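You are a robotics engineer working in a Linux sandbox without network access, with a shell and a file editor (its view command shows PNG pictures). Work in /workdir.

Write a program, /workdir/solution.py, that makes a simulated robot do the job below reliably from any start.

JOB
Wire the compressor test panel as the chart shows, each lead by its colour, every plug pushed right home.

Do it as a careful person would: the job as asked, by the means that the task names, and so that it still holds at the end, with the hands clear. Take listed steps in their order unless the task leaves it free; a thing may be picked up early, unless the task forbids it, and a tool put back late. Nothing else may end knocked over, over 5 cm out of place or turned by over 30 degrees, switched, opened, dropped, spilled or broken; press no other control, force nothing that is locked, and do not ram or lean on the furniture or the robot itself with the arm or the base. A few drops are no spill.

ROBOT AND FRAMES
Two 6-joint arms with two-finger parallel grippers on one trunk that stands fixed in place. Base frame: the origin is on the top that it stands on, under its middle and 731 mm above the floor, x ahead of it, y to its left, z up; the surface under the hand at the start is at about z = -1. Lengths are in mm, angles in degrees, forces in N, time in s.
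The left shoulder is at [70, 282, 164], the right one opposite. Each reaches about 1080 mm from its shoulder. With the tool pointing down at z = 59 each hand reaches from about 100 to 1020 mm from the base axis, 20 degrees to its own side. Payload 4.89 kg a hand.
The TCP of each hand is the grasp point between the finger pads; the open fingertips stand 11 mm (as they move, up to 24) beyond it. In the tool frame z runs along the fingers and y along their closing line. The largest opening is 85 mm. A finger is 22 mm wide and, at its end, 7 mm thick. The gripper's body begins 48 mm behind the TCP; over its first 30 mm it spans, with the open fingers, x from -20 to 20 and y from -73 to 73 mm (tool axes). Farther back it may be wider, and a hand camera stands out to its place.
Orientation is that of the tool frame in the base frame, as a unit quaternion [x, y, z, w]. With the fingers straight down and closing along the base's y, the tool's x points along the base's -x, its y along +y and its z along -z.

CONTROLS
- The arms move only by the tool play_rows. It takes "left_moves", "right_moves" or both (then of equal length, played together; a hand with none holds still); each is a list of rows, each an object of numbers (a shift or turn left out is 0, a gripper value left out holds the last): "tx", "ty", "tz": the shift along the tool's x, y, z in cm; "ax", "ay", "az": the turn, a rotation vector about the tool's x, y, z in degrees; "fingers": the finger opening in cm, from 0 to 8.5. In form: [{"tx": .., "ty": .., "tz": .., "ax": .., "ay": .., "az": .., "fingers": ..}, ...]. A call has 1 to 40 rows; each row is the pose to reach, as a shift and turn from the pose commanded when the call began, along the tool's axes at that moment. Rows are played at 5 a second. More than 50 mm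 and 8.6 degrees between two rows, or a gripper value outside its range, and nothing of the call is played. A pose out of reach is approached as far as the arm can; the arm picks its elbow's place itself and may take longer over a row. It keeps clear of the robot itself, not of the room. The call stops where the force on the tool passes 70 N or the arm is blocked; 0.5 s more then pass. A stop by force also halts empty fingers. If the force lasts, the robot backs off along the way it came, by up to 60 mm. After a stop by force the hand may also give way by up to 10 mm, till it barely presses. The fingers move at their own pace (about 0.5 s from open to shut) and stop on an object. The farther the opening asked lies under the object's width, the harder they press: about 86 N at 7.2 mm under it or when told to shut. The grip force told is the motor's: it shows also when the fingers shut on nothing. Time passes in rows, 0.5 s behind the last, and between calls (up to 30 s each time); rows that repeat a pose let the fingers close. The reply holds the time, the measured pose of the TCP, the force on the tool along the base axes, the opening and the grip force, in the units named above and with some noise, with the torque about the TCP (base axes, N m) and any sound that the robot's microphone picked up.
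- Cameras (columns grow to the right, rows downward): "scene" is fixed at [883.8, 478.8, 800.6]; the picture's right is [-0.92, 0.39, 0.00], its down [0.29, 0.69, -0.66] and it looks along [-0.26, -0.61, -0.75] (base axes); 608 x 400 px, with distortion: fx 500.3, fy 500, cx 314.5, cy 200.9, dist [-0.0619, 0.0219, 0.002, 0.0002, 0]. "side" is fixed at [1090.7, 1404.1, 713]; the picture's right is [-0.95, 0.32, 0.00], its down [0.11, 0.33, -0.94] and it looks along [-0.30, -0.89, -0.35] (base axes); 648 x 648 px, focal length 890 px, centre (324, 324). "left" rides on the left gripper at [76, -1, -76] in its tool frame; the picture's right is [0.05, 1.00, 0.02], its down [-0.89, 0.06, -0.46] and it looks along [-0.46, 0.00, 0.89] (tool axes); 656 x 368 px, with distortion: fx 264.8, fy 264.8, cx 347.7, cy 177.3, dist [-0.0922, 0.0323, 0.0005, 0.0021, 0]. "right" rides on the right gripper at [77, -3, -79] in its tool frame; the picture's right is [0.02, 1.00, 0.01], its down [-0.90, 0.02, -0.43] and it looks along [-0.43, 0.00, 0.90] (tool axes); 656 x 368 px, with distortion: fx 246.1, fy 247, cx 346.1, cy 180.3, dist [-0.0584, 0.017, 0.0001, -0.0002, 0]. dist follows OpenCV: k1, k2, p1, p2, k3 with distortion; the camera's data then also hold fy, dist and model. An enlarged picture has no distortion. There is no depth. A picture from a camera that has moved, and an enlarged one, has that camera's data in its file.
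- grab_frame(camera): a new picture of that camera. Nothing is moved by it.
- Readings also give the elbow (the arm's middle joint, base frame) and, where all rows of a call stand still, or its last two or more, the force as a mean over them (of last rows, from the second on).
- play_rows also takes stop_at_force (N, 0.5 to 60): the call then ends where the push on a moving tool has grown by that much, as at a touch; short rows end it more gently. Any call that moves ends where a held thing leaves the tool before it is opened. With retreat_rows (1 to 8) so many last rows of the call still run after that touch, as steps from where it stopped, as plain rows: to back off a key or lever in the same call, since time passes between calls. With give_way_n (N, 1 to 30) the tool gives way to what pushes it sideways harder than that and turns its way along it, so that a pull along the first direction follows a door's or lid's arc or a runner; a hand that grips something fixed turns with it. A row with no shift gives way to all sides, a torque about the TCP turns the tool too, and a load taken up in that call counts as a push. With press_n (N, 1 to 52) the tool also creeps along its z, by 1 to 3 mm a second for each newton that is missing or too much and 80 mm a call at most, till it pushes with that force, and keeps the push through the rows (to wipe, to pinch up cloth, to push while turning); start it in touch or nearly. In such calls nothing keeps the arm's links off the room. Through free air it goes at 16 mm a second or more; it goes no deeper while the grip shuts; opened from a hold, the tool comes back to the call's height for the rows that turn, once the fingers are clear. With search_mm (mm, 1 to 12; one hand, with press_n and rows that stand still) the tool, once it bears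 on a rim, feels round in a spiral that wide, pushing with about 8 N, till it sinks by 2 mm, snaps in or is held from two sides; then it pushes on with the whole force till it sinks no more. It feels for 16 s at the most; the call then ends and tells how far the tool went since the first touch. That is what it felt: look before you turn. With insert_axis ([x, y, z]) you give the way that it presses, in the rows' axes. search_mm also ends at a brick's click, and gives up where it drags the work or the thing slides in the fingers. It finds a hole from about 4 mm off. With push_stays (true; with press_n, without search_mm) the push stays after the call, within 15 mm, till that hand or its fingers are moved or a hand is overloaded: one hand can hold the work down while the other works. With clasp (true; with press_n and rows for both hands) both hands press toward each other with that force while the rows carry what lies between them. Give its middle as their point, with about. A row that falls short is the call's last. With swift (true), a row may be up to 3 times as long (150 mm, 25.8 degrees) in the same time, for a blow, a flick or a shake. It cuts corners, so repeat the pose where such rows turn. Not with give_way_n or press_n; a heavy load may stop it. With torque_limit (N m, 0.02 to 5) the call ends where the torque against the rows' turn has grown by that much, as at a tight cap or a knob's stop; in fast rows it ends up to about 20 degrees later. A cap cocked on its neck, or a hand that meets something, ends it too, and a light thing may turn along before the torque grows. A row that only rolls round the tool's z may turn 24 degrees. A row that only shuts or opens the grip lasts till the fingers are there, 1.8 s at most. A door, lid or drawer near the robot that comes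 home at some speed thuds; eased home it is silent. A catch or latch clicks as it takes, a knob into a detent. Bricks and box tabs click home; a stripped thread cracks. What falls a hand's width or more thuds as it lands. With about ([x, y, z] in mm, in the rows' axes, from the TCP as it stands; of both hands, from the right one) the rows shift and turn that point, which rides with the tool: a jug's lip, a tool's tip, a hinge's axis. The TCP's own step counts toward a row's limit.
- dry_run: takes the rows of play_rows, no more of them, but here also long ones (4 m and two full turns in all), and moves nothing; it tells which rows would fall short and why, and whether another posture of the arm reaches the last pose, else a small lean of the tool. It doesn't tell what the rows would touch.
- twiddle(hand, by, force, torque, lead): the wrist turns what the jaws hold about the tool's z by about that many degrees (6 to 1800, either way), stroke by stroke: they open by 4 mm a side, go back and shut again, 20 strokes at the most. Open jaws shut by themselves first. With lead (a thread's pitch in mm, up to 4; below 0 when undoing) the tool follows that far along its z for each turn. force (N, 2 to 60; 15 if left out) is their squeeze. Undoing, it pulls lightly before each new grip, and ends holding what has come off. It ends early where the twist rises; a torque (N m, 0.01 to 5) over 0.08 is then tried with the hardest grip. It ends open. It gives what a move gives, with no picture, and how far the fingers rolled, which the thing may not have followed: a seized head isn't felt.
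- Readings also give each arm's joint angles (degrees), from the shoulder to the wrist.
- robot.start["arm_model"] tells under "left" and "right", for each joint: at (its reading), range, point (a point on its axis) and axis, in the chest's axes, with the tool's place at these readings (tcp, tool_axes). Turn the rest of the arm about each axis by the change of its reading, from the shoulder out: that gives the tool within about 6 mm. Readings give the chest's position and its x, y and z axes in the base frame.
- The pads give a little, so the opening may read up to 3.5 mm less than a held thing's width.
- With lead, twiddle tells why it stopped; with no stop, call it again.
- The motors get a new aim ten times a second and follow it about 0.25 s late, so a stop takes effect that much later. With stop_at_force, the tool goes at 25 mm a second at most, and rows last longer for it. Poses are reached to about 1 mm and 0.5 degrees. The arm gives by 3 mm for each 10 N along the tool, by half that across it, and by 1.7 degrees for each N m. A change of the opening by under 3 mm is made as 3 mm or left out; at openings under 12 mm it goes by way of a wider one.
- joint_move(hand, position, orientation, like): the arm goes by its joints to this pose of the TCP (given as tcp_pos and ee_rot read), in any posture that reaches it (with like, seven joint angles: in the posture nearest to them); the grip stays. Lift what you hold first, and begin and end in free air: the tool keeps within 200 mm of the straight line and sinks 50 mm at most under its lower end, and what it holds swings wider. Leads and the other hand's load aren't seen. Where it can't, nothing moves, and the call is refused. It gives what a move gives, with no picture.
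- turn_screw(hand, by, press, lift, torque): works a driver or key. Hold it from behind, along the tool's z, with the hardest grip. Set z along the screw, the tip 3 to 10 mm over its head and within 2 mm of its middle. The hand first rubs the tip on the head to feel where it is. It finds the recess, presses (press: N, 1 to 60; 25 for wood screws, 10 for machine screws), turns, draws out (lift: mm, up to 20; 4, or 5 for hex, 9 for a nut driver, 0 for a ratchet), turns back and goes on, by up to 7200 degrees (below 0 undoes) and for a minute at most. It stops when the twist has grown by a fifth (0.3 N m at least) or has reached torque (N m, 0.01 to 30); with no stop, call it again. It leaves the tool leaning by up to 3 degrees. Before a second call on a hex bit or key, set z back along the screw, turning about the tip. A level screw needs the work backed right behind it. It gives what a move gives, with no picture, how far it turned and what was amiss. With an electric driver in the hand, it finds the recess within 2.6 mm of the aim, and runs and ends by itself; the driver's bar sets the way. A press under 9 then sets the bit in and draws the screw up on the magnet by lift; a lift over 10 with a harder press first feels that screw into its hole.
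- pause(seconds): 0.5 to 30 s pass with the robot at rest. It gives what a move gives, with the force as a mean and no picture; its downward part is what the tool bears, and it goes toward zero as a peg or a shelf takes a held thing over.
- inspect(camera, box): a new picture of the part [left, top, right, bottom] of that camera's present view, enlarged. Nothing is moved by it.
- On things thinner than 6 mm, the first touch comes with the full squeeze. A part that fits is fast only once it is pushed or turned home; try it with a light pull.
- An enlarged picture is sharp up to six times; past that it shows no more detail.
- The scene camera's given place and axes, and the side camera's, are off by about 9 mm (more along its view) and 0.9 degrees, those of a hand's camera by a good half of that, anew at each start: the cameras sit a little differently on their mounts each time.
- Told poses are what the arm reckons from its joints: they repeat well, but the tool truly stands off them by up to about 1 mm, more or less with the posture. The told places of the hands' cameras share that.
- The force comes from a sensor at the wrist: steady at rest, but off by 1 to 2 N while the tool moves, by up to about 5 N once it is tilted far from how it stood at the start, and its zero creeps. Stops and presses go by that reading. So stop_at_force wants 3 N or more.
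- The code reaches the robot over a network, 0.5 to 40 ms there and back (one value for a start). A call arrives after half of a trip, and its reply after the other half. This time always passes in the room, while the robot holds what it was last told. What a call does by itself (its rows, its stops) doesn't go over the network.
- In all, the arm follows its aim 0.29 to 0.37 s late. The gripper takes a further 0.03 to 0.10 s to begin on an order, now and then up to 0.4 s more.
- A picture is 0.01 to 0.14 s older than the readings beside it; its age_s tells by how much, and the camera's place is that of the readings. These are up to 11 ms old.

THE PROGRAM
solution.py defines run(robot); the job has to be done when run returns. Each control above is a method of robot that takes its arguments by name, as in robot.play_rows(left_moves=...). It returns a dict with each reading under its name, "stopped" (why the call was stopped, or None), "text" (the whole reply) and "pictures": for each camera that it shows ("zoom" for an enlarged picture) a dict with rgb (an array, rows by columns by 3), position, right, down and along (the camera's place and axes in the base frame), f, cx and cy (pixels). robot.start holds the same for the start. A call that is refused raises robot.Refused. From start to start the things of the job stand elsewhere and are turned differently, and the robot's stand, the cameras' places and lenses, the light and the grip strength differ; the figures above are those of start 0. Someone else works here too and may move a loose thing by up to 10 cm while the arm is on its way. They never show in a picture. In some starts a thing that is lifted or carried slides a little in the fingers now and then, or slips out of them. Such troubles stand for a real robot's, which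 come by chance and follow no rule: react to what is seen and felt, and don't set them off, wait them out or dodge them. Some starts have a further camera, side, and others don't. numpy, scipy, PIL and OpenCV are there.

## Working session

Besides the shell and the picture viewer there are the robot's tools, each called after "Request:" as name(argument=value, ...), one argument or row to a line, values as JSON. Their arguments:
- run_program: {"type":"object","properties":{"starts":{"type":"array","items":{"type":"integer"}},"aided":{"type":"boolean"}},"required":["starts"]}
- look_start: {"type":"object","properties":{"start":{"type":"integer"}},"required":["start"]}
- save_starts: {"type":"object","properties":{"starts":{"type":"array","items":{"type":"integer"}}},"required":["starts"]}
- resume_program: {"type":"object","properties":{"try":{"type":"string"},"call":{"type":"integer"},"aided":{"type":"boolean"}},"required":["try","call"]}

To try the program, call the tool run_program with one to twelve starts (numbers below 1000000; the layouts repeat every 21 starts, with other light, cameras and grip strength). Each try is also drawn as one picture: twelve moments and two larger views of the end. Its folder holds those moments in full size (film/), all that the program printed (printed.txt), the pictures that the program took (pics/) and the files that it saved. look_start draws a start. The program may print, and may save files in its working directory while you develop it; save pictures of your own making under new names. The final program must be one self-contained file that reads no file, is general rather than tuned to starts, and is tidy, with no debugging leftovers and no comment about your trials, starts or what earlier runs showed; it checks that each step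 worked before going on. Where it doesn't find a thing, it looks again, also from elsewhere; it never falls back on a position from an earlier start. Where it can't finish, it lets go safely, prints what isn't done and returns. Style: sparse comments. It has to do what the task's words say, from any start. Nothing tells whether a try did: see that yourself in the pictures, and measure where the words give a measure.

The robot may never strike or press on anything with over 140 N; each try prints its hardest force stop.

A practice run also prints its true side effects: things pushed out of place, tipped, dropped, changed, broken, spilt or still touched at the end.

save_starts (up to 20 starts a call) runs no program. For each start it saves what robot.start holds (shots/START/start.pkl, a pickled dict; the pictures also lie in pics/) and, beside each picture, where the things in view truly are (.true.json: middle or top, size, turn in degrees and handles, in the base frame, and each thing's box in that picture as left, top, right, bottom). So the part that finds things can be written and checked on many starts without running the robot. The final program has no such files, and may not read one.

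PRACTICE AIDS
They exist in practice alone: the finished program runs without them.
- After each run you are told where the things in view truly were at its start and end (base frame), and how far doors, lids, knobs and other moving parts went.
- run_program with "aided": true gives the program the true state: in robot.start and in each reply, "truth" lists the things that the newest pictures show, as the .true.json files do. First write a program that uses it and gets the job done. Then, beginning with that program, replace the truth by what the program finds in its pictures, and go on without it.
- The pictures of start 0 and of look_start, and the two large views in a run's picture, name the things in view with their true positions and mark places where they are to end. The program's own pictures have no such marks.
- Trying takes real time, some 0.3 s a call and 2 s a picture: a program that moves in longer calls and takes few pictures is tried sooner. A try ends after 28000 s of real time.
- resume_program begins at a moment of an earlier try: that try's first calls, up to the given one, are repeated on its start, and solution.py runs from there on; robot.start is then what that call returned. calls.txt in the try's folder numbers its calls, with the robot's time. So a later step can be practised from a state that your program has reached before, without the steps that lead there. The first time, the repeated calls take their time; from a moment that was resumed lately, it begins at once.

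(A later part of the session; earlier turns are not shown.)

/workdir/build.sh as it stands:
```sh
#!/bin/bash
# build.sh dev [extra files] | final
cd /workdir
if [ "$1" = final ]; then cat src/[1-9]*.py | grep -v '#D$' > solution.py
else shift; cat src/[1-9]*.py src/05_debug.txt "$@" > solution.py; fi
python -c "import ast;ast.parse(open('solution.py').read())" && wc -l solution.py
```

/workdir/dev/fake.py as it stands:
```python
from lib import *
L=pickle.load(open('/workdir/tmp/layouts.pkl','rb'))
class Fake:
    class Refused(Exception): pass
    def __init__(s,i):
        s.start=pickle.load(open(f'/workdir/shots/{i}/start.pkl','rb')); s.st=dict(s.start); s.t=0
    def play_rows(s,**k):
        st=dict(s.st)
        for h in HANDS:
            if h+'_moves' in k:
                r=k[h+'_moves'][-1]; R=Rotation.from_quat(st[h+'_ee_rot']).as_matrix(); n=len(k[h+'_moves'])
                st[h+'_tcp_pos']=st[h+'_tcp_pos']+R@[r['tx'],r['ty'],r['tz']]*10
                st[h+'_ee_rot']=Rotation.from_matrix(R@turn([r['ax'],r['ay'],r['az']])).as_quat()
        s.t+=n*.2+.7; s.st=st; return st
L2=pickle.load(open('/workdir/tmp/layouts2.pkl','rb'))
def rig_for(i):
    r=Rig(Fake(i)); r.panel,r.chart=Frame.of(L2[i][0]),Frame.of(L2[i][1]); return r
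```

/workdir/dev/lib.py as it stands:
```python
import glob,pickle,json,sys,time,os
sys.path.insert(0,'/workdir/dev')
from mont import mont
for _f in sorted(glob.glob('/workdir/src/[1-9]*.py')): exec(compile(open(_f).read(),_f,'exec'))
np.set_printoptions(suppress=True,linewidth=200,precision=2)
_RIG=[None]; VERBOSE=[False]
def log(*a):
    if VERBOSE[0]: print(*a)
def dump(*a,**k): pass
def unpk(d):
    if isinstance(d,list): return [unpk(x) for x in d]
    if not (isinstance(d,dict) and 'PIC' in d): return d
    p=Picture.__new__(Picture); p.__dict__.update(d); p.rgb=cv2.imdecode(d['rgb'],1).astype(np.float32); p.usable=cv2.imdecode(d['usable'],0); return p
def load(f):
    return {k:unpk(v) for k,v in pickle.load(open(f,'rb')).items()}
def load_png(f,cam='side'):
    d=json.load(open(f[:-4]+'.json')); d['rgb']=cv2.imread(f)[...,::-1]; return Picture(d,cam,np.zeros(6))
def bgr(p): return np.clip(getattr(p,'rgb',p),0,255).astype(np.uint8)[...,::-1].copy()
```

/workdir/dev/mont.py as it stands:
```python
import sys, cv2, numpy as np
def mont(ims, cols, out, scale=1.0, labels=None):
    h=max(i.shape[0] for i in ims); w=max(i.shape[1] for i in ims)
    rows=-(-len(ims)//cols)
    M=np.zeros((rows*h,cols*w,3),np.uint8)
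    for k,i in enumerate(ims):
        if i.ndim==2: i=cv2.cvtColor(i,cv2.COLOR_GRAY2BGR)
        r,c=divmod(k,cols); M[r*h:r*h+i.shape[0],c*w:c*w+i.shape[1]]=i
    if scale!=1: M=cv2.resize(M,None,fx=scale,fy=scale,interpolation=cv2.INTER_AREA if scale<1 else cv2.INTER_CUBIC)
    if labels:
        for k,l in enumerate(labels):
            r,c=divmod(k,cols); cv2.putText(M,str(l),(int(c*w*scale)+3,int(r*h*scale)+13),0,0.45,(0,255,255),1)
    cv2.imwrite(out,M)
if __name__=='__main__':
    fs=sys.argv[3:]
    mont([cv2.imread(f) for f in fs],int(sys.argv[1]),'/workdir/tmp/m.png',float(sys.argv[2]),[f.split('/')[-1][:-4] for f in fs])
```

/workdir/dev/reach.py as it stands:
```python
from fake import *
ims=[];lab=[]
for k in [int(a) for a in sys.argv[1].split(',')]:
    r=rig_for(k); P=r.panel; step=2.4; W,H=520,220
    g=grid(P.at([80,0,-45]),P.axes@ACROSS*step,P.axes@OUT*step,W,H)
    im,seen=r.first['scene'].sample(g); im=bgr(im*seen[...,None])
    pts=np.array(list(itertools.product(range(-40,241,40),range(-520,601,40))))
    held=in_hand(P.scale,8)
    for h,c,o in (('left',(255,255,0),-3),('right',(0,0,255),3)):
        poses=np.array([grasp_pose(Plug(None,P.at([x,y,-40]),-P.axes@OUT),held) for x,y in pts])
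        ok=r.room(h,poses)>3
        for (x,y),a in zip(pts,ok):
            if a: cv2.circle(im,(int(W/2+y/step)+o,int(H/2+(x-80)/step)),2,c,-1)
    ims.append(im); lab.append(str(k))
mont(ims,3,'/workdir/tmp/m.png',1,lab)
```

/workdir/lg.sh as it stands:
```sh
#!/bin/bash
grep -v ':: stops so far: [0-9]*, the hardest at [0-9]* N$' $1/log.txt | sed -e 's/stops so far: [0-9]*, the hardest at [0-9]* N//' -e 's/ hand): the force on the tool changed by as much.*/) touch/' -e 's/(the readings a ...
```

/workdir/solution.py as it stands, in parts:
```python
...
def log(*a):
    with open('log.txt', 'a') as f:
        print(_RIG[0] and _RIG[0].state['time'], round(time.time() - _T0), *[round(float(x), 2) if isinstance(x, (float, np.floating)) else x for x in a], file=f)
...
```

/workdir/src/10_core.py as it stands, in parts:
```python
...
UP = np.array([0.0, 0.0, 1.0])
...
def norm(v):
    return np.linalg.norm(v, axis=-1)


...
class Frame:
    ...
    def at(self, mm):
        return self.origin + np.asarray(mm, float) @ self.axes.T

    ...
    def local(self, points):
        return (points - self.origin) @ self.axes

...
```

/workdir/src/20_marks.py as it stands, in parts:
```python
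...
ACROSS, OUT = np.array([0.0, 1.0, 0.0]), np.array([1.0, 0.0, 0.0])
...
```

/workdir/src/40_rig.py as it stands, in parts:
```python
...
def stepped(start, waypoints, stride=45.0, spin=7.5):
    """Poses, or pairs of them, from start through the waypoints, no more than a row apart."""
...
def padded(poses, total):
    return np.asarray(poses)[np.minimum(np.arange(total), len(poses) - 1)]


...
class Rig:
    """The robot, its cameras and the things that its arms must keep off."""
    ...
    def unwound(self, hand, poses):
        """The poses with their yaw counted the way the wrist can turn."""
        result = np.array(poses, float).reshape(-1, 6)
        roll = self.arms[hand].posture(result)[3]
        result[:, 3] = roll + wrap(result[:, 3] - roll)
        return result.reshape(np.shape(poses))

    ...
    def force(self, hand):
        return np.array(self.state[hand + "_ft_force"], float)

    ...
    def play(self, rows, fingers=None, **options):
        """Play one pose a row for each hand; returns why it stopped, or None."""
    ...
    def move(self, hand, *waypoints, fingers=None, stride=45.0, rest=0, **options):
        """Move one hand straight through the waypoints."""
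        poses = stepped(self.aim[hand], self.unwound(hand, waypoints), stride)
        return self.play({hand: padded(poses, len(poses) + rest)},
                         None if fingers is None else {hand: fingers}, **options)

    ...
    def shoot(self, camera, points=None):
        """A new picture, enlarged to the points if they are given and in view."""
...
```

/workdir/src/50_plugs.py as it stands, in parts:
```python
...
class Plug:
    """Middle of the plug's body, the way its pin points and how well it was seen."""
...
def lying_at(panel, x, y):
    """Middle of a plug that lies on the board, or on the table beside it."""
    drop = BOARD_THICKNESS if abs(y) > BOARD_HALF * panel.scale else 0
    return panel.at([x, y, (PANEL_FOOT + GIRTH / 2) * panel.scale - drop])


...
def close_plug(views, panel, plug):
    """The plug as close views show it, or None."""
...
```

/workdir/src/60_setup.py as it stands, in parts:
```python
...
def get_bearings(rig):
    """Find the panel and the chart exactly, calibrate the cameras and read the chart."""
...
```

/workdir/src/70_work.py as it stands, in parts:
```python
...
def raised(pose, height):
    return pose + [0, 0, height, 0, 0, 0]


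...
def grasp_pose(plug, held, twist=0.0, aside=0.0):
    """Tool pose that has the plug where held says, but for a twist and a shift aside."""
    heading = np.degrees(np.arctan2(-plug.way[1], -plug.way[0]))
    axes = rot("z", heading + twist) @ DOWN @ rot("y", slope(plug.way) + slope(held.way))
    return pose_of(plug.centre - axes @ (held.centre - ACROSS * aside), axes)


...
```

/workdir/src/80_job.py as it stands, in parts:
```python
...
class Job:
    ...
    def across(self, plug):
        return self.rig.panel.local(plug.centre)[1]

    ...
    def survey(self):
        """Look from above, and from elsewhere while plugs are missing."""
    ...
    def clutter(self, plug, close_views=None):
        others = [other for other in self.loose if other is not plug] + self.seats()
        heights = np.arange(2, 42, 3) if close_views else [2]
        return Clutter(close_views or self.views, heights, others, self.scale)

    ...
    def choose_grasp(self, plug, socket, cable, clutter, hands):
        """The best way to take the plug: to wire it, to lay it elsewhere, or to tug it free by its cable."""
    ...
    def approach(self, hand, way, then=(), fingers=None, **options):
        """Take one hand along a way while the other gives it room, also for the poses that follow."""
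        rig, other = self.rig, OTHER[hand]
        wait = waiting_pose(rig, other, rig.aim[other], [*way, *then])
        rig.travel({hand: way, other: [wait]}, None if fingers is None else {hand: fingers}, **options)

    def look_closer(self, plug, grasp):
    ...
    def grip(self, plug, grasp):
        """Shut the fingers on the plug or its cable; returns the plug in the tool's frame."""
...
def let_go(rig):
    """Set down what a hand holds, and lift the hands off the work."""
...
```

View /workdir/tmp/m.png

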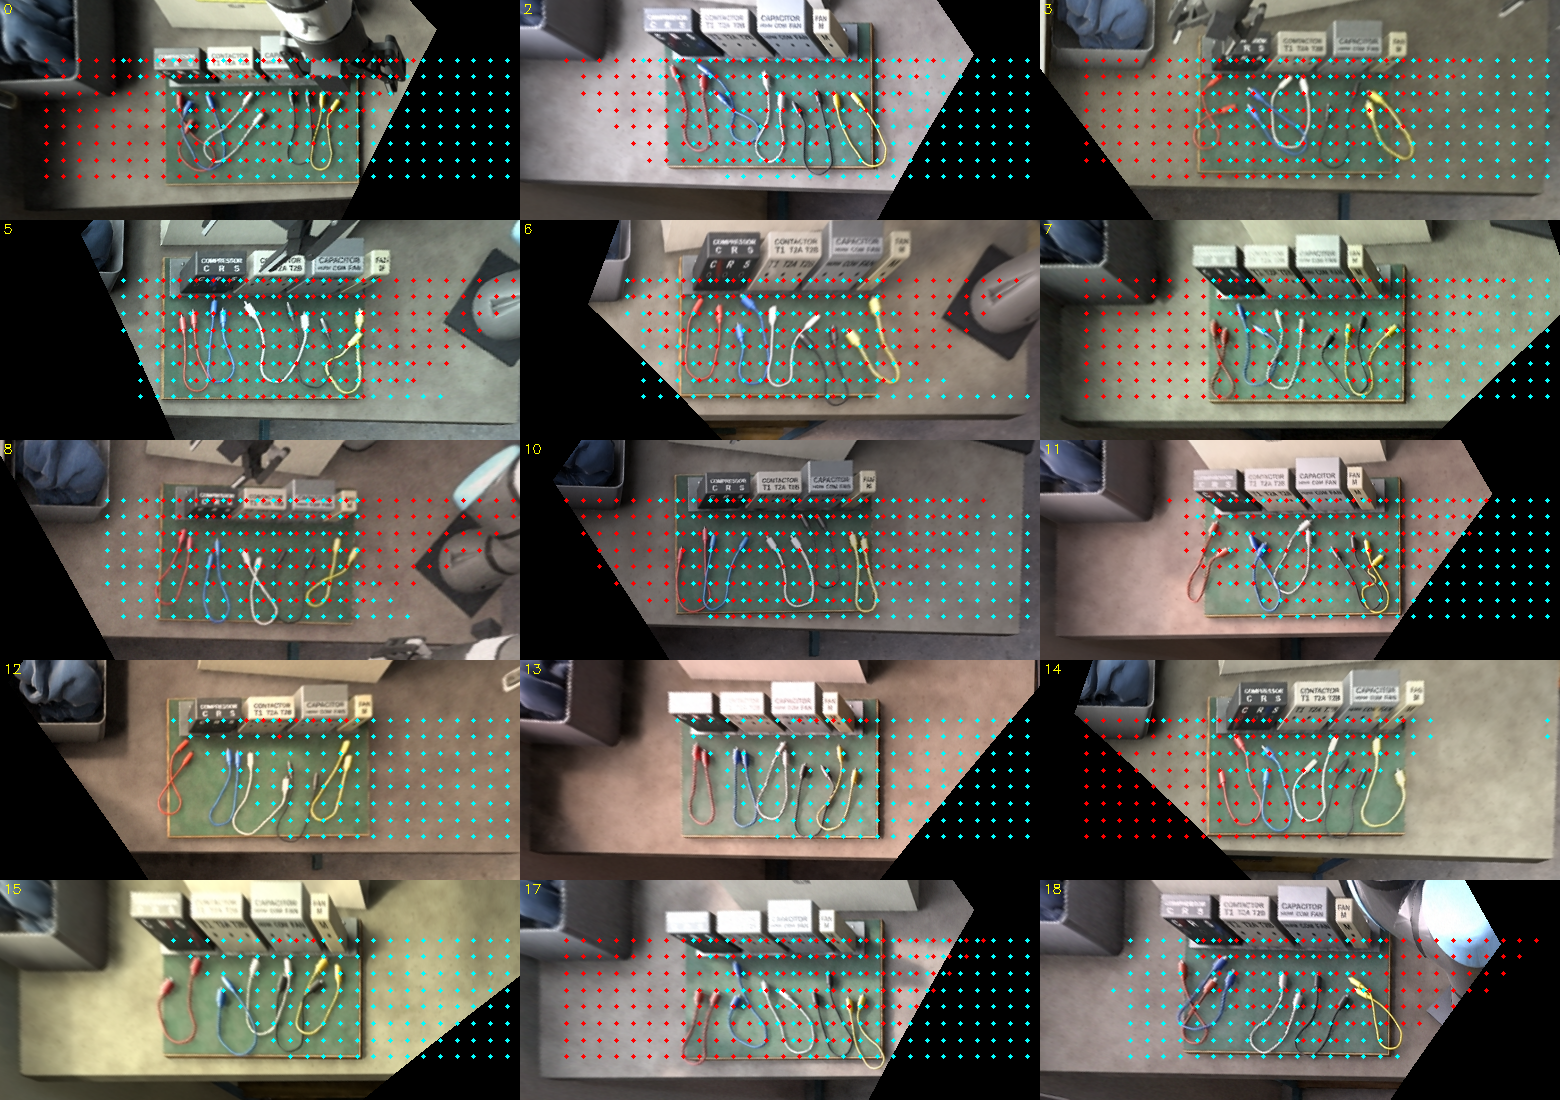

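```bash
cd /workdir
cat > dev/main_hoist.py <<'E'


def run(robot):
    rig = Rig(robot)
    job = Job(rig, get_bearings(rig))
    def snap(tag):
        P = rig.panel
        box = P.at([(x, y, z) for x in (0, 260) for y in (-330, 380) for z in (-50, 380)])
        pics = [rig.shoot(c, box) for c in rig.fixed_cameras[-1:]]
        dump('hang', views=pics)
        t = pics[0].truth; t = t['things'] if isinstance(t, dict) else t
        log(tag, P.local(rig.aim[hand][:3]), rig.force(hand), [(P.local(np.array(q['centre'])).round(0)) for q in t if q['name'].startswith(colour + ' bullet')])
    for colour, hand, ys, yh, reach, stride in (('blue', 'right', -340, -290, 110, 30), ('yellow', 'left', 310, 260, 70, 45), ('black', 'left', 390, 350, 130, 20)):
        job.survey()
        ends = [p for p in job.loose if p.colour == colour]
        plug, grasp = min(((p, job.choose_grasp(p, None, [], job.clutter(p), [hand])) for p in ends), key=lambda o: o[1].cost)
        views = job.look_closer(plug, grasp)
        seen = close_plug(views, rig.panel, plug)
        grasp = job.choose_grasp(seen, None, [], job.clutter(plug, views), [hand])
        held = job.grip(seen, grasp)
        P = rig.panel
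        def over(x, y, h):
            return grasp_pose(Plug(None, lying_at(P, x, y) + UP * h, -P.axes @ OUT), held)
        y0 = job.across(seen)
        way = [over(90, y0, 200), over(90, y0, 400), over(60, ys, 400), over(60, ys, 365), over(60 + reach, ys, 365 - reach), over(60 + reach, yh, 140), over(80, yh, 30)]
        job.approach(hand, [raised(rig.aim[hand], 40)], way, carrying=hand, rest=0)
        rig.move(hand, way[0], stride=stride); snap('half')
        rig.move(hand, way[1], stride=stride); snap('up')
        rig.move(hand, way[2], stride=stride); snap('over'); robot.pause(seconds=0.5); snap('later')
        rig.move(hand, *way[3:5], stride=stride); snap('landed')
        rig.move(hand, *way[5:], stride=stride); snap('low')
        rig.move(hand, over(80, yh, -4), stride=4, stop_at_force=5)
        let_go(rig)
    job.leftmost = 400
    job.survey()
    dump('hang', views=[rig.shoot('scene')])
E
./build.sh dev dev/main_hoist.py; python - <<'E'
import pickle
print([i for i in list(range(20))+list(range(21,41)) if 'side' in pickle.load(open(f'/workdir/shots/{i}/start.pkl','rb'))['pictures']])
E
```

```text
1776 solution.py
[0, 1, 2, 3, 4, 5, 6, 7, 8, 9, 10, 11, 12, 13, 14, 15, 16, 17, 18, 19, 21, 22, 23, 24, 25, 26, 27, 28, 29, 30, 31, 32, 33, 34, 35, 36, 37, 38, 39, 40]
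```

Request:
run_program(
  starts=[0,3,7],
  aided=true,
)

```text
start 0: the program ran to its end; ended at 159 s after 123 calls; force stops 0; side effects: none; picture: runs/015_start0/film.png
truly, at the start (base frame, mm): black test lead middle [604.0, 94.0, 13.0]; black bullet plug middle [508.0, 70.0, 17.0], turned 101.0 degrees; black bullet plug middle [508.0, 110.0, 17.0], turned 100.0 degrees; red test lead middle [637.0, -160.0, 15.0]; red bullet plug middle [587.0, -170.0, 18.0], turned 67.0 degrees; red bullet plug middle [526.0, -198.0, 17.0], turned 92.0 degrees; yellow test lead middle [611.0, 146.0, 13.0]; yellow bullet plug middle [510.0, 143.0, 17.0], turned 88.0 degrees; yellow bullet plug middle [524.0, 176.0, 17.0], turned 58.0 degrees; blue test lead middle [626.0, -131.0, 18.0]; blue bullet plug middle [543.0, -175.0, 18.0], turned 71.0 degrees; blue bullet plug middle [527.0, -125.0, 16.0], turned 113.0 degrees; white test lead middle [614.0, -80.0, 16.0]; white bullet plug middle [514.0, -33.0, 16.0], turned 57.0 degrees; white bullet plug middle [564.0, -7.0, 16.0], turned 53.0 degrees; wiring job board middle [554.0, -7.0, 5.0], turned 93.0 degrees
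truly, at the end (base frame, mm): black test lead middle [673.0, 323.0, 3.0]; black bullet plug middle [644.0, 392.0, 5.0], turned 16.0 degrees; black bullet plug middle [566.0, 342.0, 7.0], turned 89.0 degrees; red test lead middle [636.0, -160.0, 15.0]; red bullet plug middle [587.0, -171.0, 18.0], turned 67.0 degrees; red bullet plug middle [526.0, -198.0, 17.0], turned 93.0 degrees; yellow test lead middle [657.0, 208.0, 12.0]; yellow bullet plug middle [546.0, 255.0, 7.0], turned 78.0 degrees; yellow bullet plug middle [666.0, 302.0, 6.0], turned 11.0 degrees; blue test lead middle [695.0, -253.0, 7.0]; blue bullet plug middle [702.0, -337.0, 5.0], turned 125.0 degrees; blue bullet plug middle [575.0, -298.0, 5.0], turned 98.0 degrees; white test lead middle [614.0, -81.0, 14.0]; white bullet plug middle [516.0, -33.0, 17.0], turned 59.0 degrees; white bullet plug middle [563.0, -7.0, 17.0], turned 53.0 degrees; wiring job board middle [554.0, -7.0, 5.0], turned 93.0 degrees

start 3: the program ran to its end; ended at 157 s after 123 calls; force stops 0; side effects: none; picture: runs/015_start3/film.png
truly, at the start (base frame, mm): black test lead middle [610.0, 108.0, 9.0]; black bullet plug middle [551.0, 68.0, 13.0], turned 97.0 degrees; black bullet plug middle [482.0, 123.0, 13.0], turned 88.0 degrees; red test lead middle [637.0, -209.0, 9.0]; red bullet plug middle [593.0, -166.0, 13.0], turned 29.0 degrees; red bullet plug middle [533.0, -212.0, 13.0], turned 49.0 degrees; yellow test lead middle [566.0, 242.0, 6.0]; yellow bullet plug middle [521.0, 166.0, 13.0], turned 118.0 degrees; yellow bullet plug middle [490.0, 171.0, 13.0], turned 155.0 degrees; blue test lead middle [617.0, -25.0, 10.0]; blue bullet plug middle [589.0, -107.0, 13.0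], turned 136.0 degrees; blue bullet plug middle [545.0, -111.0, 13.0], turned 152.0 degrees; white test lead middle [592.0, -15.0, 9.0]; white bullet plug middle [502.0, -46.0, 13.0], turned 55.0 degrees; white bullet plug middle [501.0, -1.0, 13.0], turned 119.0 degrees; blue shirt middle [440.0, -507.0, 42.0], its own corners (two of the hem, then the upper outer ends) [[414.0, -417.0, 1.0], [461.0, -514.0, -1.0], [298.0, -453.0, 10.0], [486.0, -428.0, -1.0]], the middle of its top edge [430.0, -622.0, 3.0], 12% lying open
truly, at the end (base frame, mm): black test lead middle [593.0, 352.0, -1.0]; black bullet plug middle [479.0, 338.0, 1.0], turned 92.0 degrees; black bullet plug middle [522.0, 413.0, 1.0], turned 79.0 degrees; red test lead middle [638.0, -210.0, 9.0]; red bullet plug middle [593.0, -166.0, 13.0], turned 30.0 degrees; red bullet plug middle [533.0, -211.0, 13.0], turned 51.0 degrees; yellow test lead middle [618.0, 241.0, 6.0]; yellow bullet plug middle [496.0, 250.0, 2.0], turned 89.0 degrees; yellow bullet plug middle [595.0, 340.0, 1.0], turned 39.0 degrees; blue test lead middle [721.0, -261.0, -2.0]; blue bullet plug middle [612.0, -288.0, 2.0], turned 98.0 degrees; blue bullet plug middle [637.0, -237.0, 1.0], turned 101.0 degrees; white test lead middle [595.0, -17.0, 9.0]; white bullet plug middle [502.0, -45.0, 13.0], turned 65.0 degrees; white bullet plug middle [500.0, -2.0, 13.0], turned 109.0 degrees; wiring job board middle [544.0, -8.0, 0.0], turned 102.0 degrees

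start 7: the program ran to its end; ended at 171 s after 130 calls; force stops 0; side effects: none; picture: runs/015_start7/film.png
truly, at the start (base frame, mm): black test lead middle [584.0, 82.0, 7.0]; black bullet plug middle [529.0, 24.0, 10.0], turned 70.0 degrees; black bullet plug middle [471.0, 91.0, 10.0], turned 86.0 degrees; red test lead middle [658.0, -213.0, 8.0]; red bullet plug middle [576.0, -220.0, 10.0], turned 95.0 degrees; red bullet plug middle [562.0, -249.0, 10.0], turned 101.0 degrees; yellow test lead middle [576.0, 111.0, 7.0]; yellow bullet plug middle [499.0, 64.0, 10.0], turned 94.0 degrees; yellow bullet plug middle [475.0, 164.0, 10.0], turned 54.0 degrees; blue test lead middle [608.0, -134.0, 7.0]; blue bullet plug middle [511.0, -196.0, 10.0], turned 119.0 degrees; blue bullet plug middle [545.0, -139.0, 10.0], turned 162.0 degrees; white test lead middle [602.0, -69.0, 8.0]; white bullet plug middle [504.0, -105.0, 10.0], turned 115.0 degrees; white bullet plug middle [512.0, -46.0, 10.0], turned 96.0 degrees; wiring job board middle [518.0, -44.0, -2.0], turned 103.0 degrees
truly, at the end (base frame, mm): black test lead middle [560.0, 324.0, -3.0]; black bullet plug middle [444.0, 297.0, -1.0], turned 83.0 degrees; black bullet plug middle [494.0, 388.0, -2.0], turned 77.0 degrees; red test lead middle [658.0, -213.0, 8.0]; red bullet plug middle [576.0, -220.0, 10.0], turned 94.0 degrees; red bullet plug middle [562.0, -249.0, 10.0], turned 101.0 degrees; yellow test lead middle [553.0, 300.0, -5.0]; yellow bullet plug middle [573.0, 226.0, -2.0], turned 147.0 degrees; yellow bullet plug middle [462.0, 213.0, -1.0], turned 131.0 degrees; blue test lead middle [678.0, -350.0, -5.0]; blue bullet plug middle [621.0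, -294.0, -2.0], turned 25.0 degrees; blue bullet plug middle [586.0, -325.0, -1.0], turned 102.0 degrees; white test lead middle [603.0, -70.0, 7.0]; white bullet plug middle [504.0, -106.0, 10.0], turned 112.0 degrees; white bullet plug middle [512.0, -47.0, 10.0], turned 95.0 degrees; wiring job board middle [518.0, -44.0, -2.0], turned 103.0 degrees
```

```bash
cd /workdir && for s in 0 3 7; do ./lg.sh runs/015_start$s 200 | grep ' up \| over \|later\|low \|heard\|landed \[[^]]*\] \[[^]]*\] \[(' | sed -E 's/\[[^]]*\] \[\(/ /; s/\.[0-9]+//g; s/[][().]//g; s/  +/ /g' | awk '{printf "%s | ", $0} /low/{print ""}'; done; cd dev; python - <<'E'
from lib import *
ims=[];lab=[]
for s in (0,3):
    fs=sorted(glob.glob(f'/workdir/runs/015_start{s}/d*hang.pkl'))
    for f in fs[6:12] if s==0 else fs[:6]:
        im=bgr(load(f)['views'][0]); ims.append(cv2.resize(im,(520,520),interpolation=cv2.INTER_AREA)[:,110:390]); lab.append(str(s))
mont(ims,6,'/workdir/tmp/m.png',1,lab)
E
```

```text
44 up 91 -116 384 108, -150, 52, 88, -117, 365 | 46 over 61 -340 373 59, -407, 49, 58, -340, 353 | 46 later 61 -340 373 63, -403, 47, 59, -341, 353 | 49 landed 171 -340 228 207, -332, -42, 169, -339, 209 | 52 low 81 -290 3 204, -338, -46, 79, -290, -16 | 
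81 up 95 151 385 89, 153, 364, 148, 151, 51 | 82 over 64 311 373 59, 311, 352, 90, 355, 39 | 82 later 64 311 373 59, 311, 352, 89, 363, 41 | 85 landed 135 310 269 129, 310, 248, 208, 331, -31 | 87 low 85 258 5 79, 259, -16, 202, 302, -45 | 
132 up 90 116 383 123, 97, 52, 88, 117, 364 | 136 over 62 390 372 145, 419, 44, 59, 391, 354 | 136 later 62 390 372 140, 414, 42, 59, 391, 354 | 140 landed 192 390 207 192, 392, -42, 189, 390, 188 | 144 low 82 350 2 179, 390, -46, 79, 350, -16 | 
43 up 91 -106 382 90, -106, 363, 108, -102, 45 | 45 over 61 -340 371 60, -340, 353, 37, -377, 42 | 45 later 61 -340 371 60, -339, 353, 40, -373, 41 | 48 landed 171 -340 226 170, -339, 208, 204, -309, -42 | 51 low 81 -290 1 81, -290, -17, 116, -244, -47 | 
78 up 90 175 382 88, 175, 365, 182, 176, 51 | 80 over 60 310 370 59, 310, 352, 108, 306, 32 | 80 later 60 310 370 59, 310, 353, 111, 307, 33 | 83 landed 130 310 266 129, 310, 249, 205, 311, -31 | 85 low 80 260 1 79, 260, -15, 194, 329, -47 | 
130 up 91 72 382 89, 74, 364, 121, 101, 50 | 134 over 61 390 371 59, 390, 353, 116, 378, 36 | 134 later 61 390 371 59, 390, 353, 114, 378, 36 | 138 landed 191 390 206 189, 390, 188, 156, 403, -42 | 141 low 81 349 0 78, 349, -17, 139, 417, -47 | 
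42 up 92 -98 386 72, -141, 63, 89, -98, 367 | 44 over 62 -340 375 101, -375, 42, 60, -340, 356 | 44 later 62 -340 375 99, -381, 43, 61, -339, 356 | 47 landed 174 -339 231 170, -295, -39, 170, -339, 211 | 50 low 82 -290 5 128, -273, -44, 77, -290, -13 | 
78 up 92 211 386 182, 248, 63, 90, 212, 367 | 79 over 62 310 375 65, 260, 52, 60, 310, 356 | 79 later 62 310 375 71, 261, 50, 60, 310, 356 | 82 landed 132 310 270 195, 260, -31, 130, 310, 252 | 84 low 82 260 5 192, 248, -44, 79, 259, -14 | 
128 up 92 63 386 91, 62, 367, 83, 127, 69 | 132 over 62 390 375 60, 390, 355, 110, 456, 51 | 132 later 62 390 375 60, 389, 355, 112, 428, 46 | 136 landed 192 390 210 190, 389, 190, 173, 407, -40 | 140 low 82 350 5 79, 350, -14, 152, 423, -44 | 
```

View /workdir/tmp/m.png

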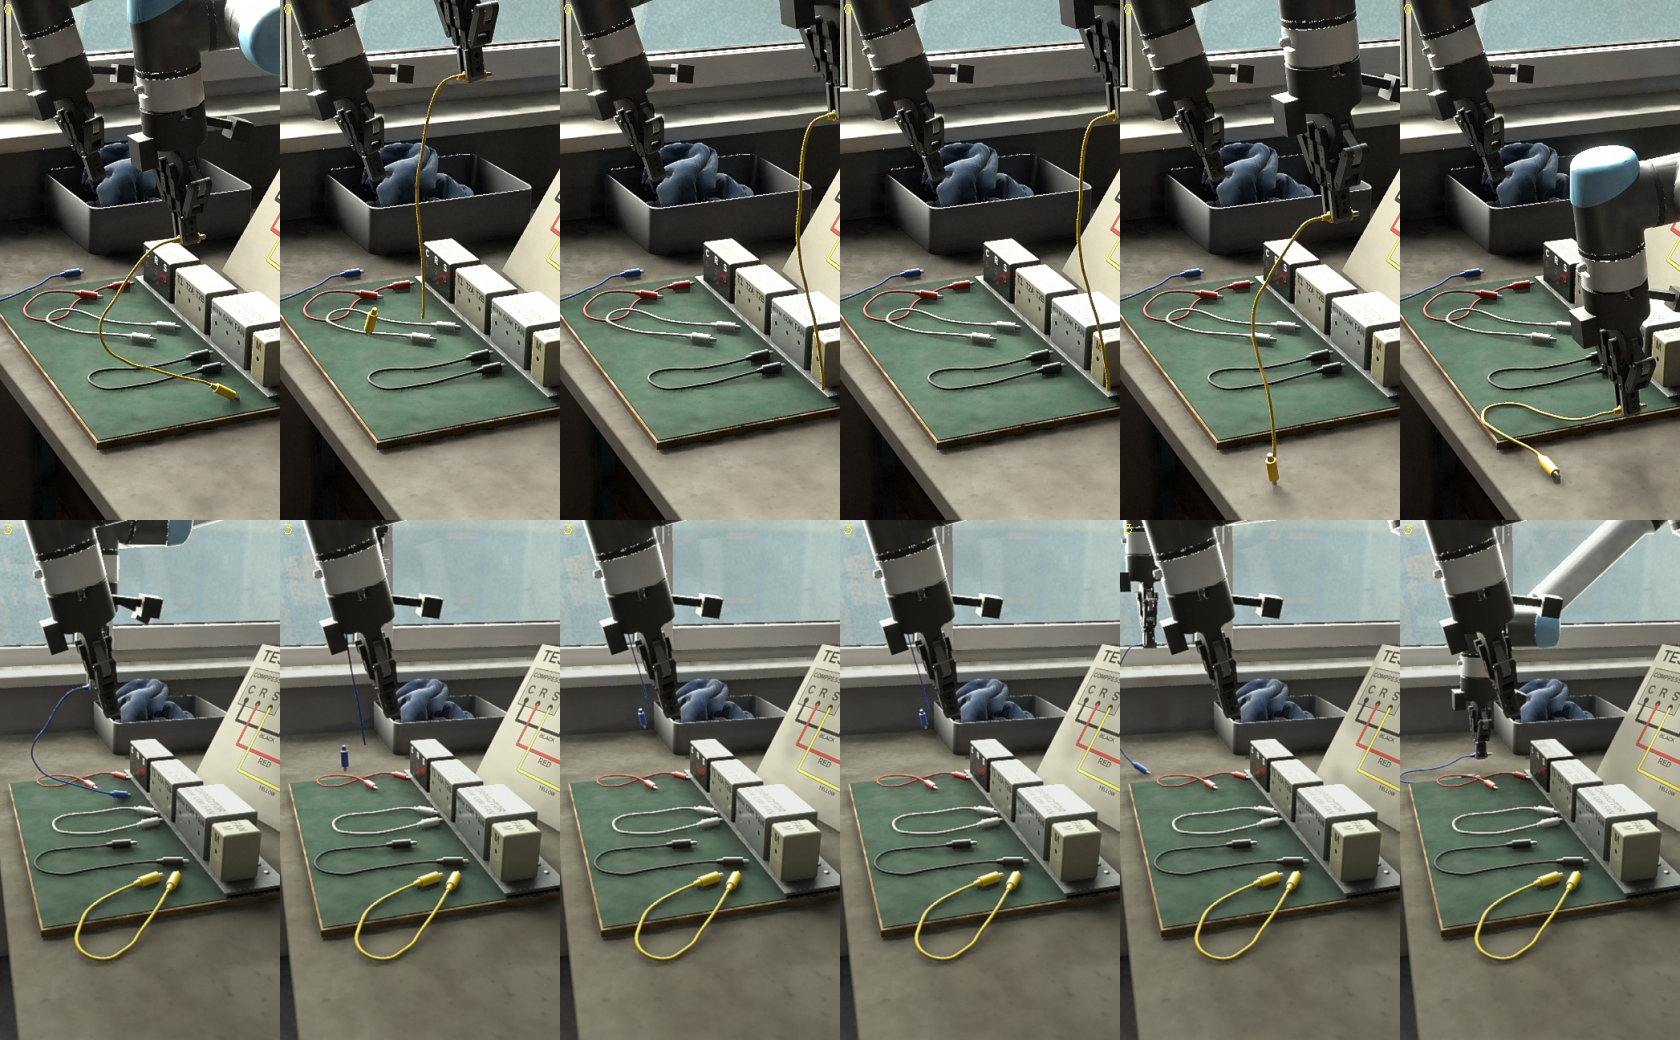

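```bash
cd /workdir && cat > dev/main_hoist.py <<'E'


def smooth(rig, hand, way, stride):
    rows = np.r_[[rig.aim[hand]] * 5, stepped(rig.aim[hand], rig.unwound(hand, way), stride)]
    rows = padded(rows, len(rows) + 5)
    w = np.array([0.7, 1, 1, 1, 1, 0.7]); w /= w.sum()
    rig.play({hand: np.stack([np.convolve(c, w, 'valid') for c in rows.T], 1)})


def run(robot):
    rig = Rig(robot)
    job = Job(rig, get_bearings(rig))
    def snap(tag, keep=False):
        P = rig.panel
        box = P.at([(x, ys + y, -45) for x in (0, 250) for y in (-110, 110)])
        pics = [rig.shoot('scene' if ys < 0 else 'side', box)]
        if keep: dump('hang', views=pics)
        t = pics[0].truth; t = t['things'] if isinstance(t, dict) else t
        low = max((q for q in t if q['name'].startswith(colour + ' bullet')), key=lambda q: norm(q['centre'] - rig.aim[hand][:3]), default=None)
        mid = [(P.local(np.array(q['centre'])) - ys * ACROSS).astype(int)[:2] for q in t if q['name'].startswith(colour + ' test')]
        if low: log(tag, (P.local(np.array(low['centre'])) - ys * ACROSS).astype(int), *([int((low.get('yaw', 0) - P.yaw) % 180 - 90), 'mid', *mid] if keep else []))
    for colour, hand, ys, yh in (('red', 'right', -330, -280), ('yellow', 'left', 330, 280)):
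        job.survey()
        ends = [p for p in job.loose if p.colour == colour]
        plug, grasp = min(((p, job.choose_grasp(p, None, [], job.clutter(p), [hand])) for p in ends), key=lambda o: o[1].cost)
        mate = rig.panel.local([p for p in ends if p is not plug][0].centre)
        views = job.look_closer(plug, grasp)
        seen = close_plug(views, rig.panel, plug)
        grasp = job.choose_grasp(seen, None, [], job.clutter(plug, views), [hand])
        held = job.grip(seen, grasp)
        P = rig.panel
        def over(x, y, h):
            return grasp_pose(Plug(None, lying_at(P, x, y) + UP * h, -P.axes @ OUT), held)
        way = [over(max(mate[0] - 20, 40), mate[1], 290), over(max(mate[0] - 20, 40), mate[1], 370), over(30, ys, 370)]
        job.approach(hand, [raised(rig.aim[hand], 40)], way + [over(80, yh, 0)], carrying=hand, rest=0)
        rig.move(hand, way[0], stride=35)
        smooth(rig, hand, way[1:2], 12)
        smooth(rig, hand, way[2:], 35); snap('over'); robot.pause(seconds=1.05); snap('later')
        for path, stride in (([(30, 330), (110, 270), (110, 160)], 20), ([(30, 330), (150, 250), (130, 160)], 20), ([(30, 310), (130, 280), (130, 160)], 20), ([(30, 330), (70, 290), (70, 160)], 20), ([(0, 345), (170, 210), (150, 130)], 30)):
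            smooth(rig, hand, [over(x, ys, h) for x, h in path] + [over(80, yh, 20)], stride); snap('low', True)
            rig.move(hand, over(60, ys, 290), stride=40)
            smooth(rig, hand, [over(60, ys, 350), over(30, ys, 370)], 12); snap('up')
        if colour == 'red':
            smooth(rig, hand, [over(x, ys, h) for x, h in path] + [over(80, yh, 20)], 20)
            rig.move(hand, over(80, yh, -4), stride=4, stop_at_force=5)
            let_go(rig)
    smooth(rig, hand, [over(x, ys, h) for x, h in path] + [over(80, yh, 20)], 20)
    rig.move(hand, over(80, yh, -4), stride=4, stop_at_force=5)
    let_go(rig)
E
./build.sh dev dev/main_hoist.py
```

```text
1789 solution.py
```

Request:
run_program(
  starts=[1,4,17],
  aided=true,
)

```text
start 1: the program ran to its end; ended at 213 s after 121 calls; force stops 0; side effects: none; picture: runs/016_start1/film.png
truly, at the start (base frame, mm): black test lead middle [590.0, 74.0, 13.0]; black bullet plug middle [504.0, 35.0, 16.0], turned 119.0 degrees; black bullet plug middle [487.0, 73.0, 16.0], turned 99.0 degrees; red test lead middle [646.0, -174.0, 15.0]; red bullet plug middle [590.0, -235.0, 16.0], turned 106.0 degrees; red bullet plug middle [553.0, -231.0, 16.0], turned 137.0 degrees; yellow test lead middle [584.0, 178.0, 13.0]; yellow bullet plug middle [532.0, 119.0, 16.0], turned 147.0 degrees; yellow bullet plug middle [489.0, 119.0, 16.0], turned 125.0 degrees; blue test lead middle [633.0, -132.0, 14.0]; blue bullet plug middle [557.0, -136.0, 16.0], turned 94.0 degrees; blue bullet plug middle [538.0, -183.0, 16.0], turned 132.0 degrees; white test lead middle [580.0, -47.0, 13.0]; white bullet plug middle [492.0, -101.0, 16.0], turned 93.0 degrees; white bullet plug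 middle [489.0, -49.0, 16.0], turned 132.0 degrees; compressor test panel middle [413.0, -57.0, 47.0], turned 99.0 degrees
truly, at the end (base frame, mm): black test lead middle [590.0, 74.0, 13.0]; black bullet plug middle [504.0, 35.0, 16.0], turned 119.0 degrees; black bullet plug middle [487.0, 73.0, 16.0], turned 99.0 degrees; red test lead middle [674.0, -333.0, 11.0]; red bullet plug middle [576.0, -312.0, 4.0], turned -79.0 degrees; red bullet plug middle [580.0, -374.0, 4.0], turned -80.0 degrees; yellow test lead middle [585.0, 281.0, 10.0]; yellow bullet plug middle [494.0, 294.0, 4.0], turned -87.0 degrees; yellow bullet plug middle [489.0, 239.0, 4.0], turned -94.0 degrees; blue test lead middle [634.0, -132.0, 15.0]; blue bullet plug middle [557.0, -136.0, 16.0], turned 94.0 degrees; blue bullet plug middle [537.0, -182.0, 16.0], turned 132.0 degrees; white test lead middle [580.0, -47.0, 13.0]; white bullet plug middle [492.0, -102.0, 16.0], turned 93.0 degrees; white bullet plug middle [490.0, -49.0, 16.0], turned 132.0 degrees; wiring job board middle [524.0, -39.0, 4.0], turned 99.0 degrees

start 4: the program crashed; ended at 24 s after 30 calls; force stops 0; side effects: none; picture: runs/016_start4/film.png
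truly, at the start (base frame, mm): black test lead middle [631.0, 50.0, 6.0]; black bullet plug middle [535.0, 7.0, 9.0], turned 90.0 degrees; black bullet plug middle [536.0, 81.0, 9.0], turned 84.0 degrees; red test lead middle [653.0, -238.0, 6.0]; red bullet plug middle [567.0, -253.0, 9.0], turned 72.0 degrees; red bullet plug middle [549.0, -201.0, 9.0], turned 92.0 degrees; yellow test lead middle [604.0, 128.0, 6.0]; yellow bullet plug middle [528.0, 135.0, 9.0], turned 44.0 degrees; yellow bullet plug middle [503.0, 165.0, 9.0], turned 91.0 degrees; blue test lead middle [610.0, -140.0, 6.0]; blue bullet plug middle [507.0, -130.0, 9.0], turned 66.0 degrees; blue bullet plug middle [525.0, -118.0, 9.0], turned 95.0 degrees; white test lead middle [601.0, 13.0, 7.0]; white bullet plug middle [544.0, -81.0, 9.0], turned 124.0 degrees; white bullet plug middle [488.0, 27.0, 9.0], turned 117.0 degrees; compressor test panel middle [425.0, -53.0, 38.0], turned 95.0 degrees
truly, at the end (base frame, mm): black test lead middle [631.0, 50.0, 6.0]; black bullet plug middle [535.0, 7.0, 9.0], turned 90.0 degrees; black bullet plug middle [536.0, 81.0, 9.0], turned 84.0 degrees; red test lead middle [653.0, -238.0, 6.0]; red bullet plug middle [567.0, -253.0, 9.0], turned 72.0 degrees; red bullet plug middle [549.0, -201.0, 9.0], turned 92.0 degrees; yellow test lead middle [604.0, 128.0, 6.0]; yellow bullet plug middle [528.0, 135.0, 9.0], turned 44.0 degrees; yellow bullet plug middle [503.0, 165.0, 9.0], turned 91.0 degrees; blue test lead middle [610.0, -140.0, 6.0]; blue bullet plug middle [507.0, -130.0, 9.0], turned 66.0 degrees; blue bullet plug middle [525.0, -118.0, 9.0], turned 95.0 degrees; white test lead middle [601.0, 13.0, 7.0]; white bullet plug middle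 [544.0, -81.0, 9.0], turned 124.0 degrees; white bullet plug middle [488.0, 27.0, 9.0], turned 117.0 degrees; compressor test panel middle [425.0, -53.0, 38.0], turned 95.0 degrees
Traceback (most recent call last):
  File "solution.py", line 1765, in run
    plug, grasp = min(((p, job.choose_grasp(p, None, [], job.clutter(p), [hand])) for p in ends), key=lambda o: o[1].cost)
                  ~~~^^^^^^^^^^^^^^^^^^^^^^^^^^^^^^^^^^^^^^^^^^^^^^^^^^^^^^^^^^^^^^^^^^^^^^^^^^^^^^^^^^^^^^^^^^^^^^^^^^^^^
  File "solution.py", line 1765, in <genexpr>
    plug, grasp = min(((p, job.choose_grasp(p, None, [], job.clutter(p), [hand])) for p in ends), key=lambda o: o[1].cost)
                           ~~~~~~~~~~~~~~~~^^^^^^^^^^^^^^^^^^^^^^^^^^^^^^^^^^^^^
  File "solution.py", line 1453, in choose_grasp
    raise Failed(f"a {plug.colour} plug is out of reach")
<run_path>.Failed: a red plug is out of reach

start 17: the program ran to its end; ended at 217 s after 121 calls; force stops 0; side effects: none; picture: runs/016_start17/film.png
truly, at the start (base frame, mm): black test lead middle [607.0, 56.0, 9.0]; black bullet plug middle [544.0, 7.0, 12.0], turned 107.0 degrees; black bullet plug middle [497.0, 35.0, 12.0], turned 100.0 degrees; red test lead middle [660.0, -266.0, 9.0]; red bullet plug middle [568.0, -268.0, 12.0], turned 84.0 degrees; red bullet plug middle [567.0, -228.0, 12.0], turned 70.0 degrees; yellow test lead middle [632.0, 130.0, 9.0]; yellow bullet plug middle [550.0, 87.0, 12.0], turned 103.0 degrees; yellow bullet plug middle [540.0, 115.0, 12.0], turned 80.0 degrees; blue test lead middle [611.0, -151.0, 9.0]; blue bullet plug middle [570.0, -179.0, 12.0], turned 68.0 degrees; blue bullet plug middle [494.0, -184.0, 12.0], turned 107.0 degrees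; white test lead middle [615.0, -41.0, 9.0]; white bullet plug middle [532.0, -113.0, 12.0], turned 107.0 degrees; white bullet plug middle [543.0, -65.0, 12.0], turned 146.0 degrees; blue shirt middle [386.0, -579.0, 43.0], its own corners (two of the hem, then the upper outer ends) [[368.0, -487.0, 2.0], [406.0, -588.0, 1.0], [249.0, -514.0, 11.0], [438.0, -504.0, 0.0]], the middle of its top edge [366.0, -693.0, 4.0], 12% lying open
truly, at the end (base frame, mm): black test lead middle [607.0, 57.0, 9.0]; black bullet plug middle [544.0, 7.0, 12.0], turned 107.0 degrees; black bullet plug middle [497.0, 35.0, 12.0], turned 101.0 degrees; red test lead middle [658.0, -356.0, -1.0]; red bullet plug middle [559.0, -359.0, 2.0], turned 86.0 degrees; red bullet plug middle [585.0, -396.0, 0.0], turned 129.0 degrees; yellow test lead middle [600.0, 226.0, -2.0]; yellow bullet plug middle [499.0, 198.0, 2.0], turned 90.0 degrees; yellow bullet plug middle [515.0, 244.0, 0.0], turned 90.0 degrees; blue test lead middle [611.0, -151.0, 10.0]; blue bullet plug middle [570.0, -179.0, 12.0], turned 68.0 degrees; blue bullet plug middle [495.0, -184.0, 12.0], turned 108.0 degrees; white test lead middle [615.0, -41.0, 9.0]; white bullet plug middle [532.0, -113.0, 12.0], turned 107.0 degrees; white bullet plug middle [543.0, -65.0, 12.0], turned 145.0 degrees; wiring job board middle [525.0, -80.0, 1.0], turned 96.0 degrees
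```

```bash
cd /workdir && for s in 1 17; do ./lg.sh runs/016_start$s 200 | grep ' up \| over \|later\|low \|heard' | cut -d' ' -f2- | awk '/over/{print ""} {printf "%s | ", $0}'; done; echo; ./lg.sh runs/016_start4 200 | cut -c1-170; cd dev; python - <<'E'
from lib import *
ims=[];lab=[]
for s in (1,17):
    for f in sorted(glob.glob(f'/workdir/runs/016_start{s}/d*hang.pkl')):
        im=bgr(load(f)['views'][0]); im=cv2.resize(im,(300,int(300*im.shape[0]/im.shape[1])),interpolation=cv2.INTER_AREA); h=im.shape[0]; ims.append(im[h//2-95:h//2+95]); lab.append(str(s))
mont(ims,5,'/workdir/tmp/m.png',1,lab)
E
```

```text
over [129 6 7] | later [46 1 3] | low [ 98 -8 -48] 29 mid [177 28] | up [93 5 2] | low [ 93 -18 -48] 29 mid [173 23] | up [91 6 2] | low [ 89 -20 -48] 28 mid [171 19] | up [90 4 1] | low [ 85 -17 -48] 46 mid [165 38] | up [90 6 2] | low [ 59 -27 -48] 6 mid [154 -8] | up [72 -3 1] | 
over [ 54 -19 5] | later [113 15 7] | low [114 9 -48] -14 mid [188 -16] | up [74 4 4] | low [ 99 17 -48] -12 mid [182 -10] | up [78 2 4] | low [ 82 22 -48] -13 mid [172 -5] | up [68 6 4] | low [ 80 35 -48] -12 mid [163 -2] | up [65 5 4] | low [ 89 11 -48] -7 mid [177 -6] | up [73 3 4] | 
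over [ 74 -51 22] | later [86 -9 18] | low [ 95 4 -43] 31 mid [174 37] | up [93 4 18] | low [105 6 -43] 33 mid [178 38] | up [93 5 18] | low [103 7 -43] 30 mid [178 36] | up [93 5 18] | low [ 79 15 -43] 28 mid [167 39] | up [92 6 18] | low [102 5 -43] 30 mid [178 35] | up [93 6 18] | 
over [111 -45 22] | later [95 -9 18] | low [ 99 -6 -43] -6 mid [182 -33] | up [93 5 18] | low [103 -1 -43] -9 mid [184 -33] | up [92 6 18] | low [103 -2 -43] -8 mid [184 -33] | up [90 6 17] | low [ 86 2 -43] -21 mid [173 -42] | up [90 6 17] | low [102 -6 -43] -7 mid [183 -33] | up [90 5 17] | 
0.0 rough [463.15 -22.96 48. 3. 1.17] [137.23 -91.01 259.09 -5.95 0.99]
15.7 cal True [463.42 -50.16 44.19 4.62 1.19] [159.49 -93.9 257.53 -5.64 1. ] ['black', 'red', 'yellow', 'black', 'red', 'blue', 'yellow', 'blue', 'white', 'white']
24.1 panel 39 [463.51 -49.99 44.14 4.63 1.19]
24.1 loose yel0.96(57,211,-33,-4) whi0.90(79,-37,-34,30) blu0.90(57,-73,-34,0) yel0.89(79,178,-33,-50) red0.88(88,-211,-34,-22) blu0.86(37,-84,-34,-28) whi0.85(31,74,-34,
24.1 grasp inf None None None None None
```

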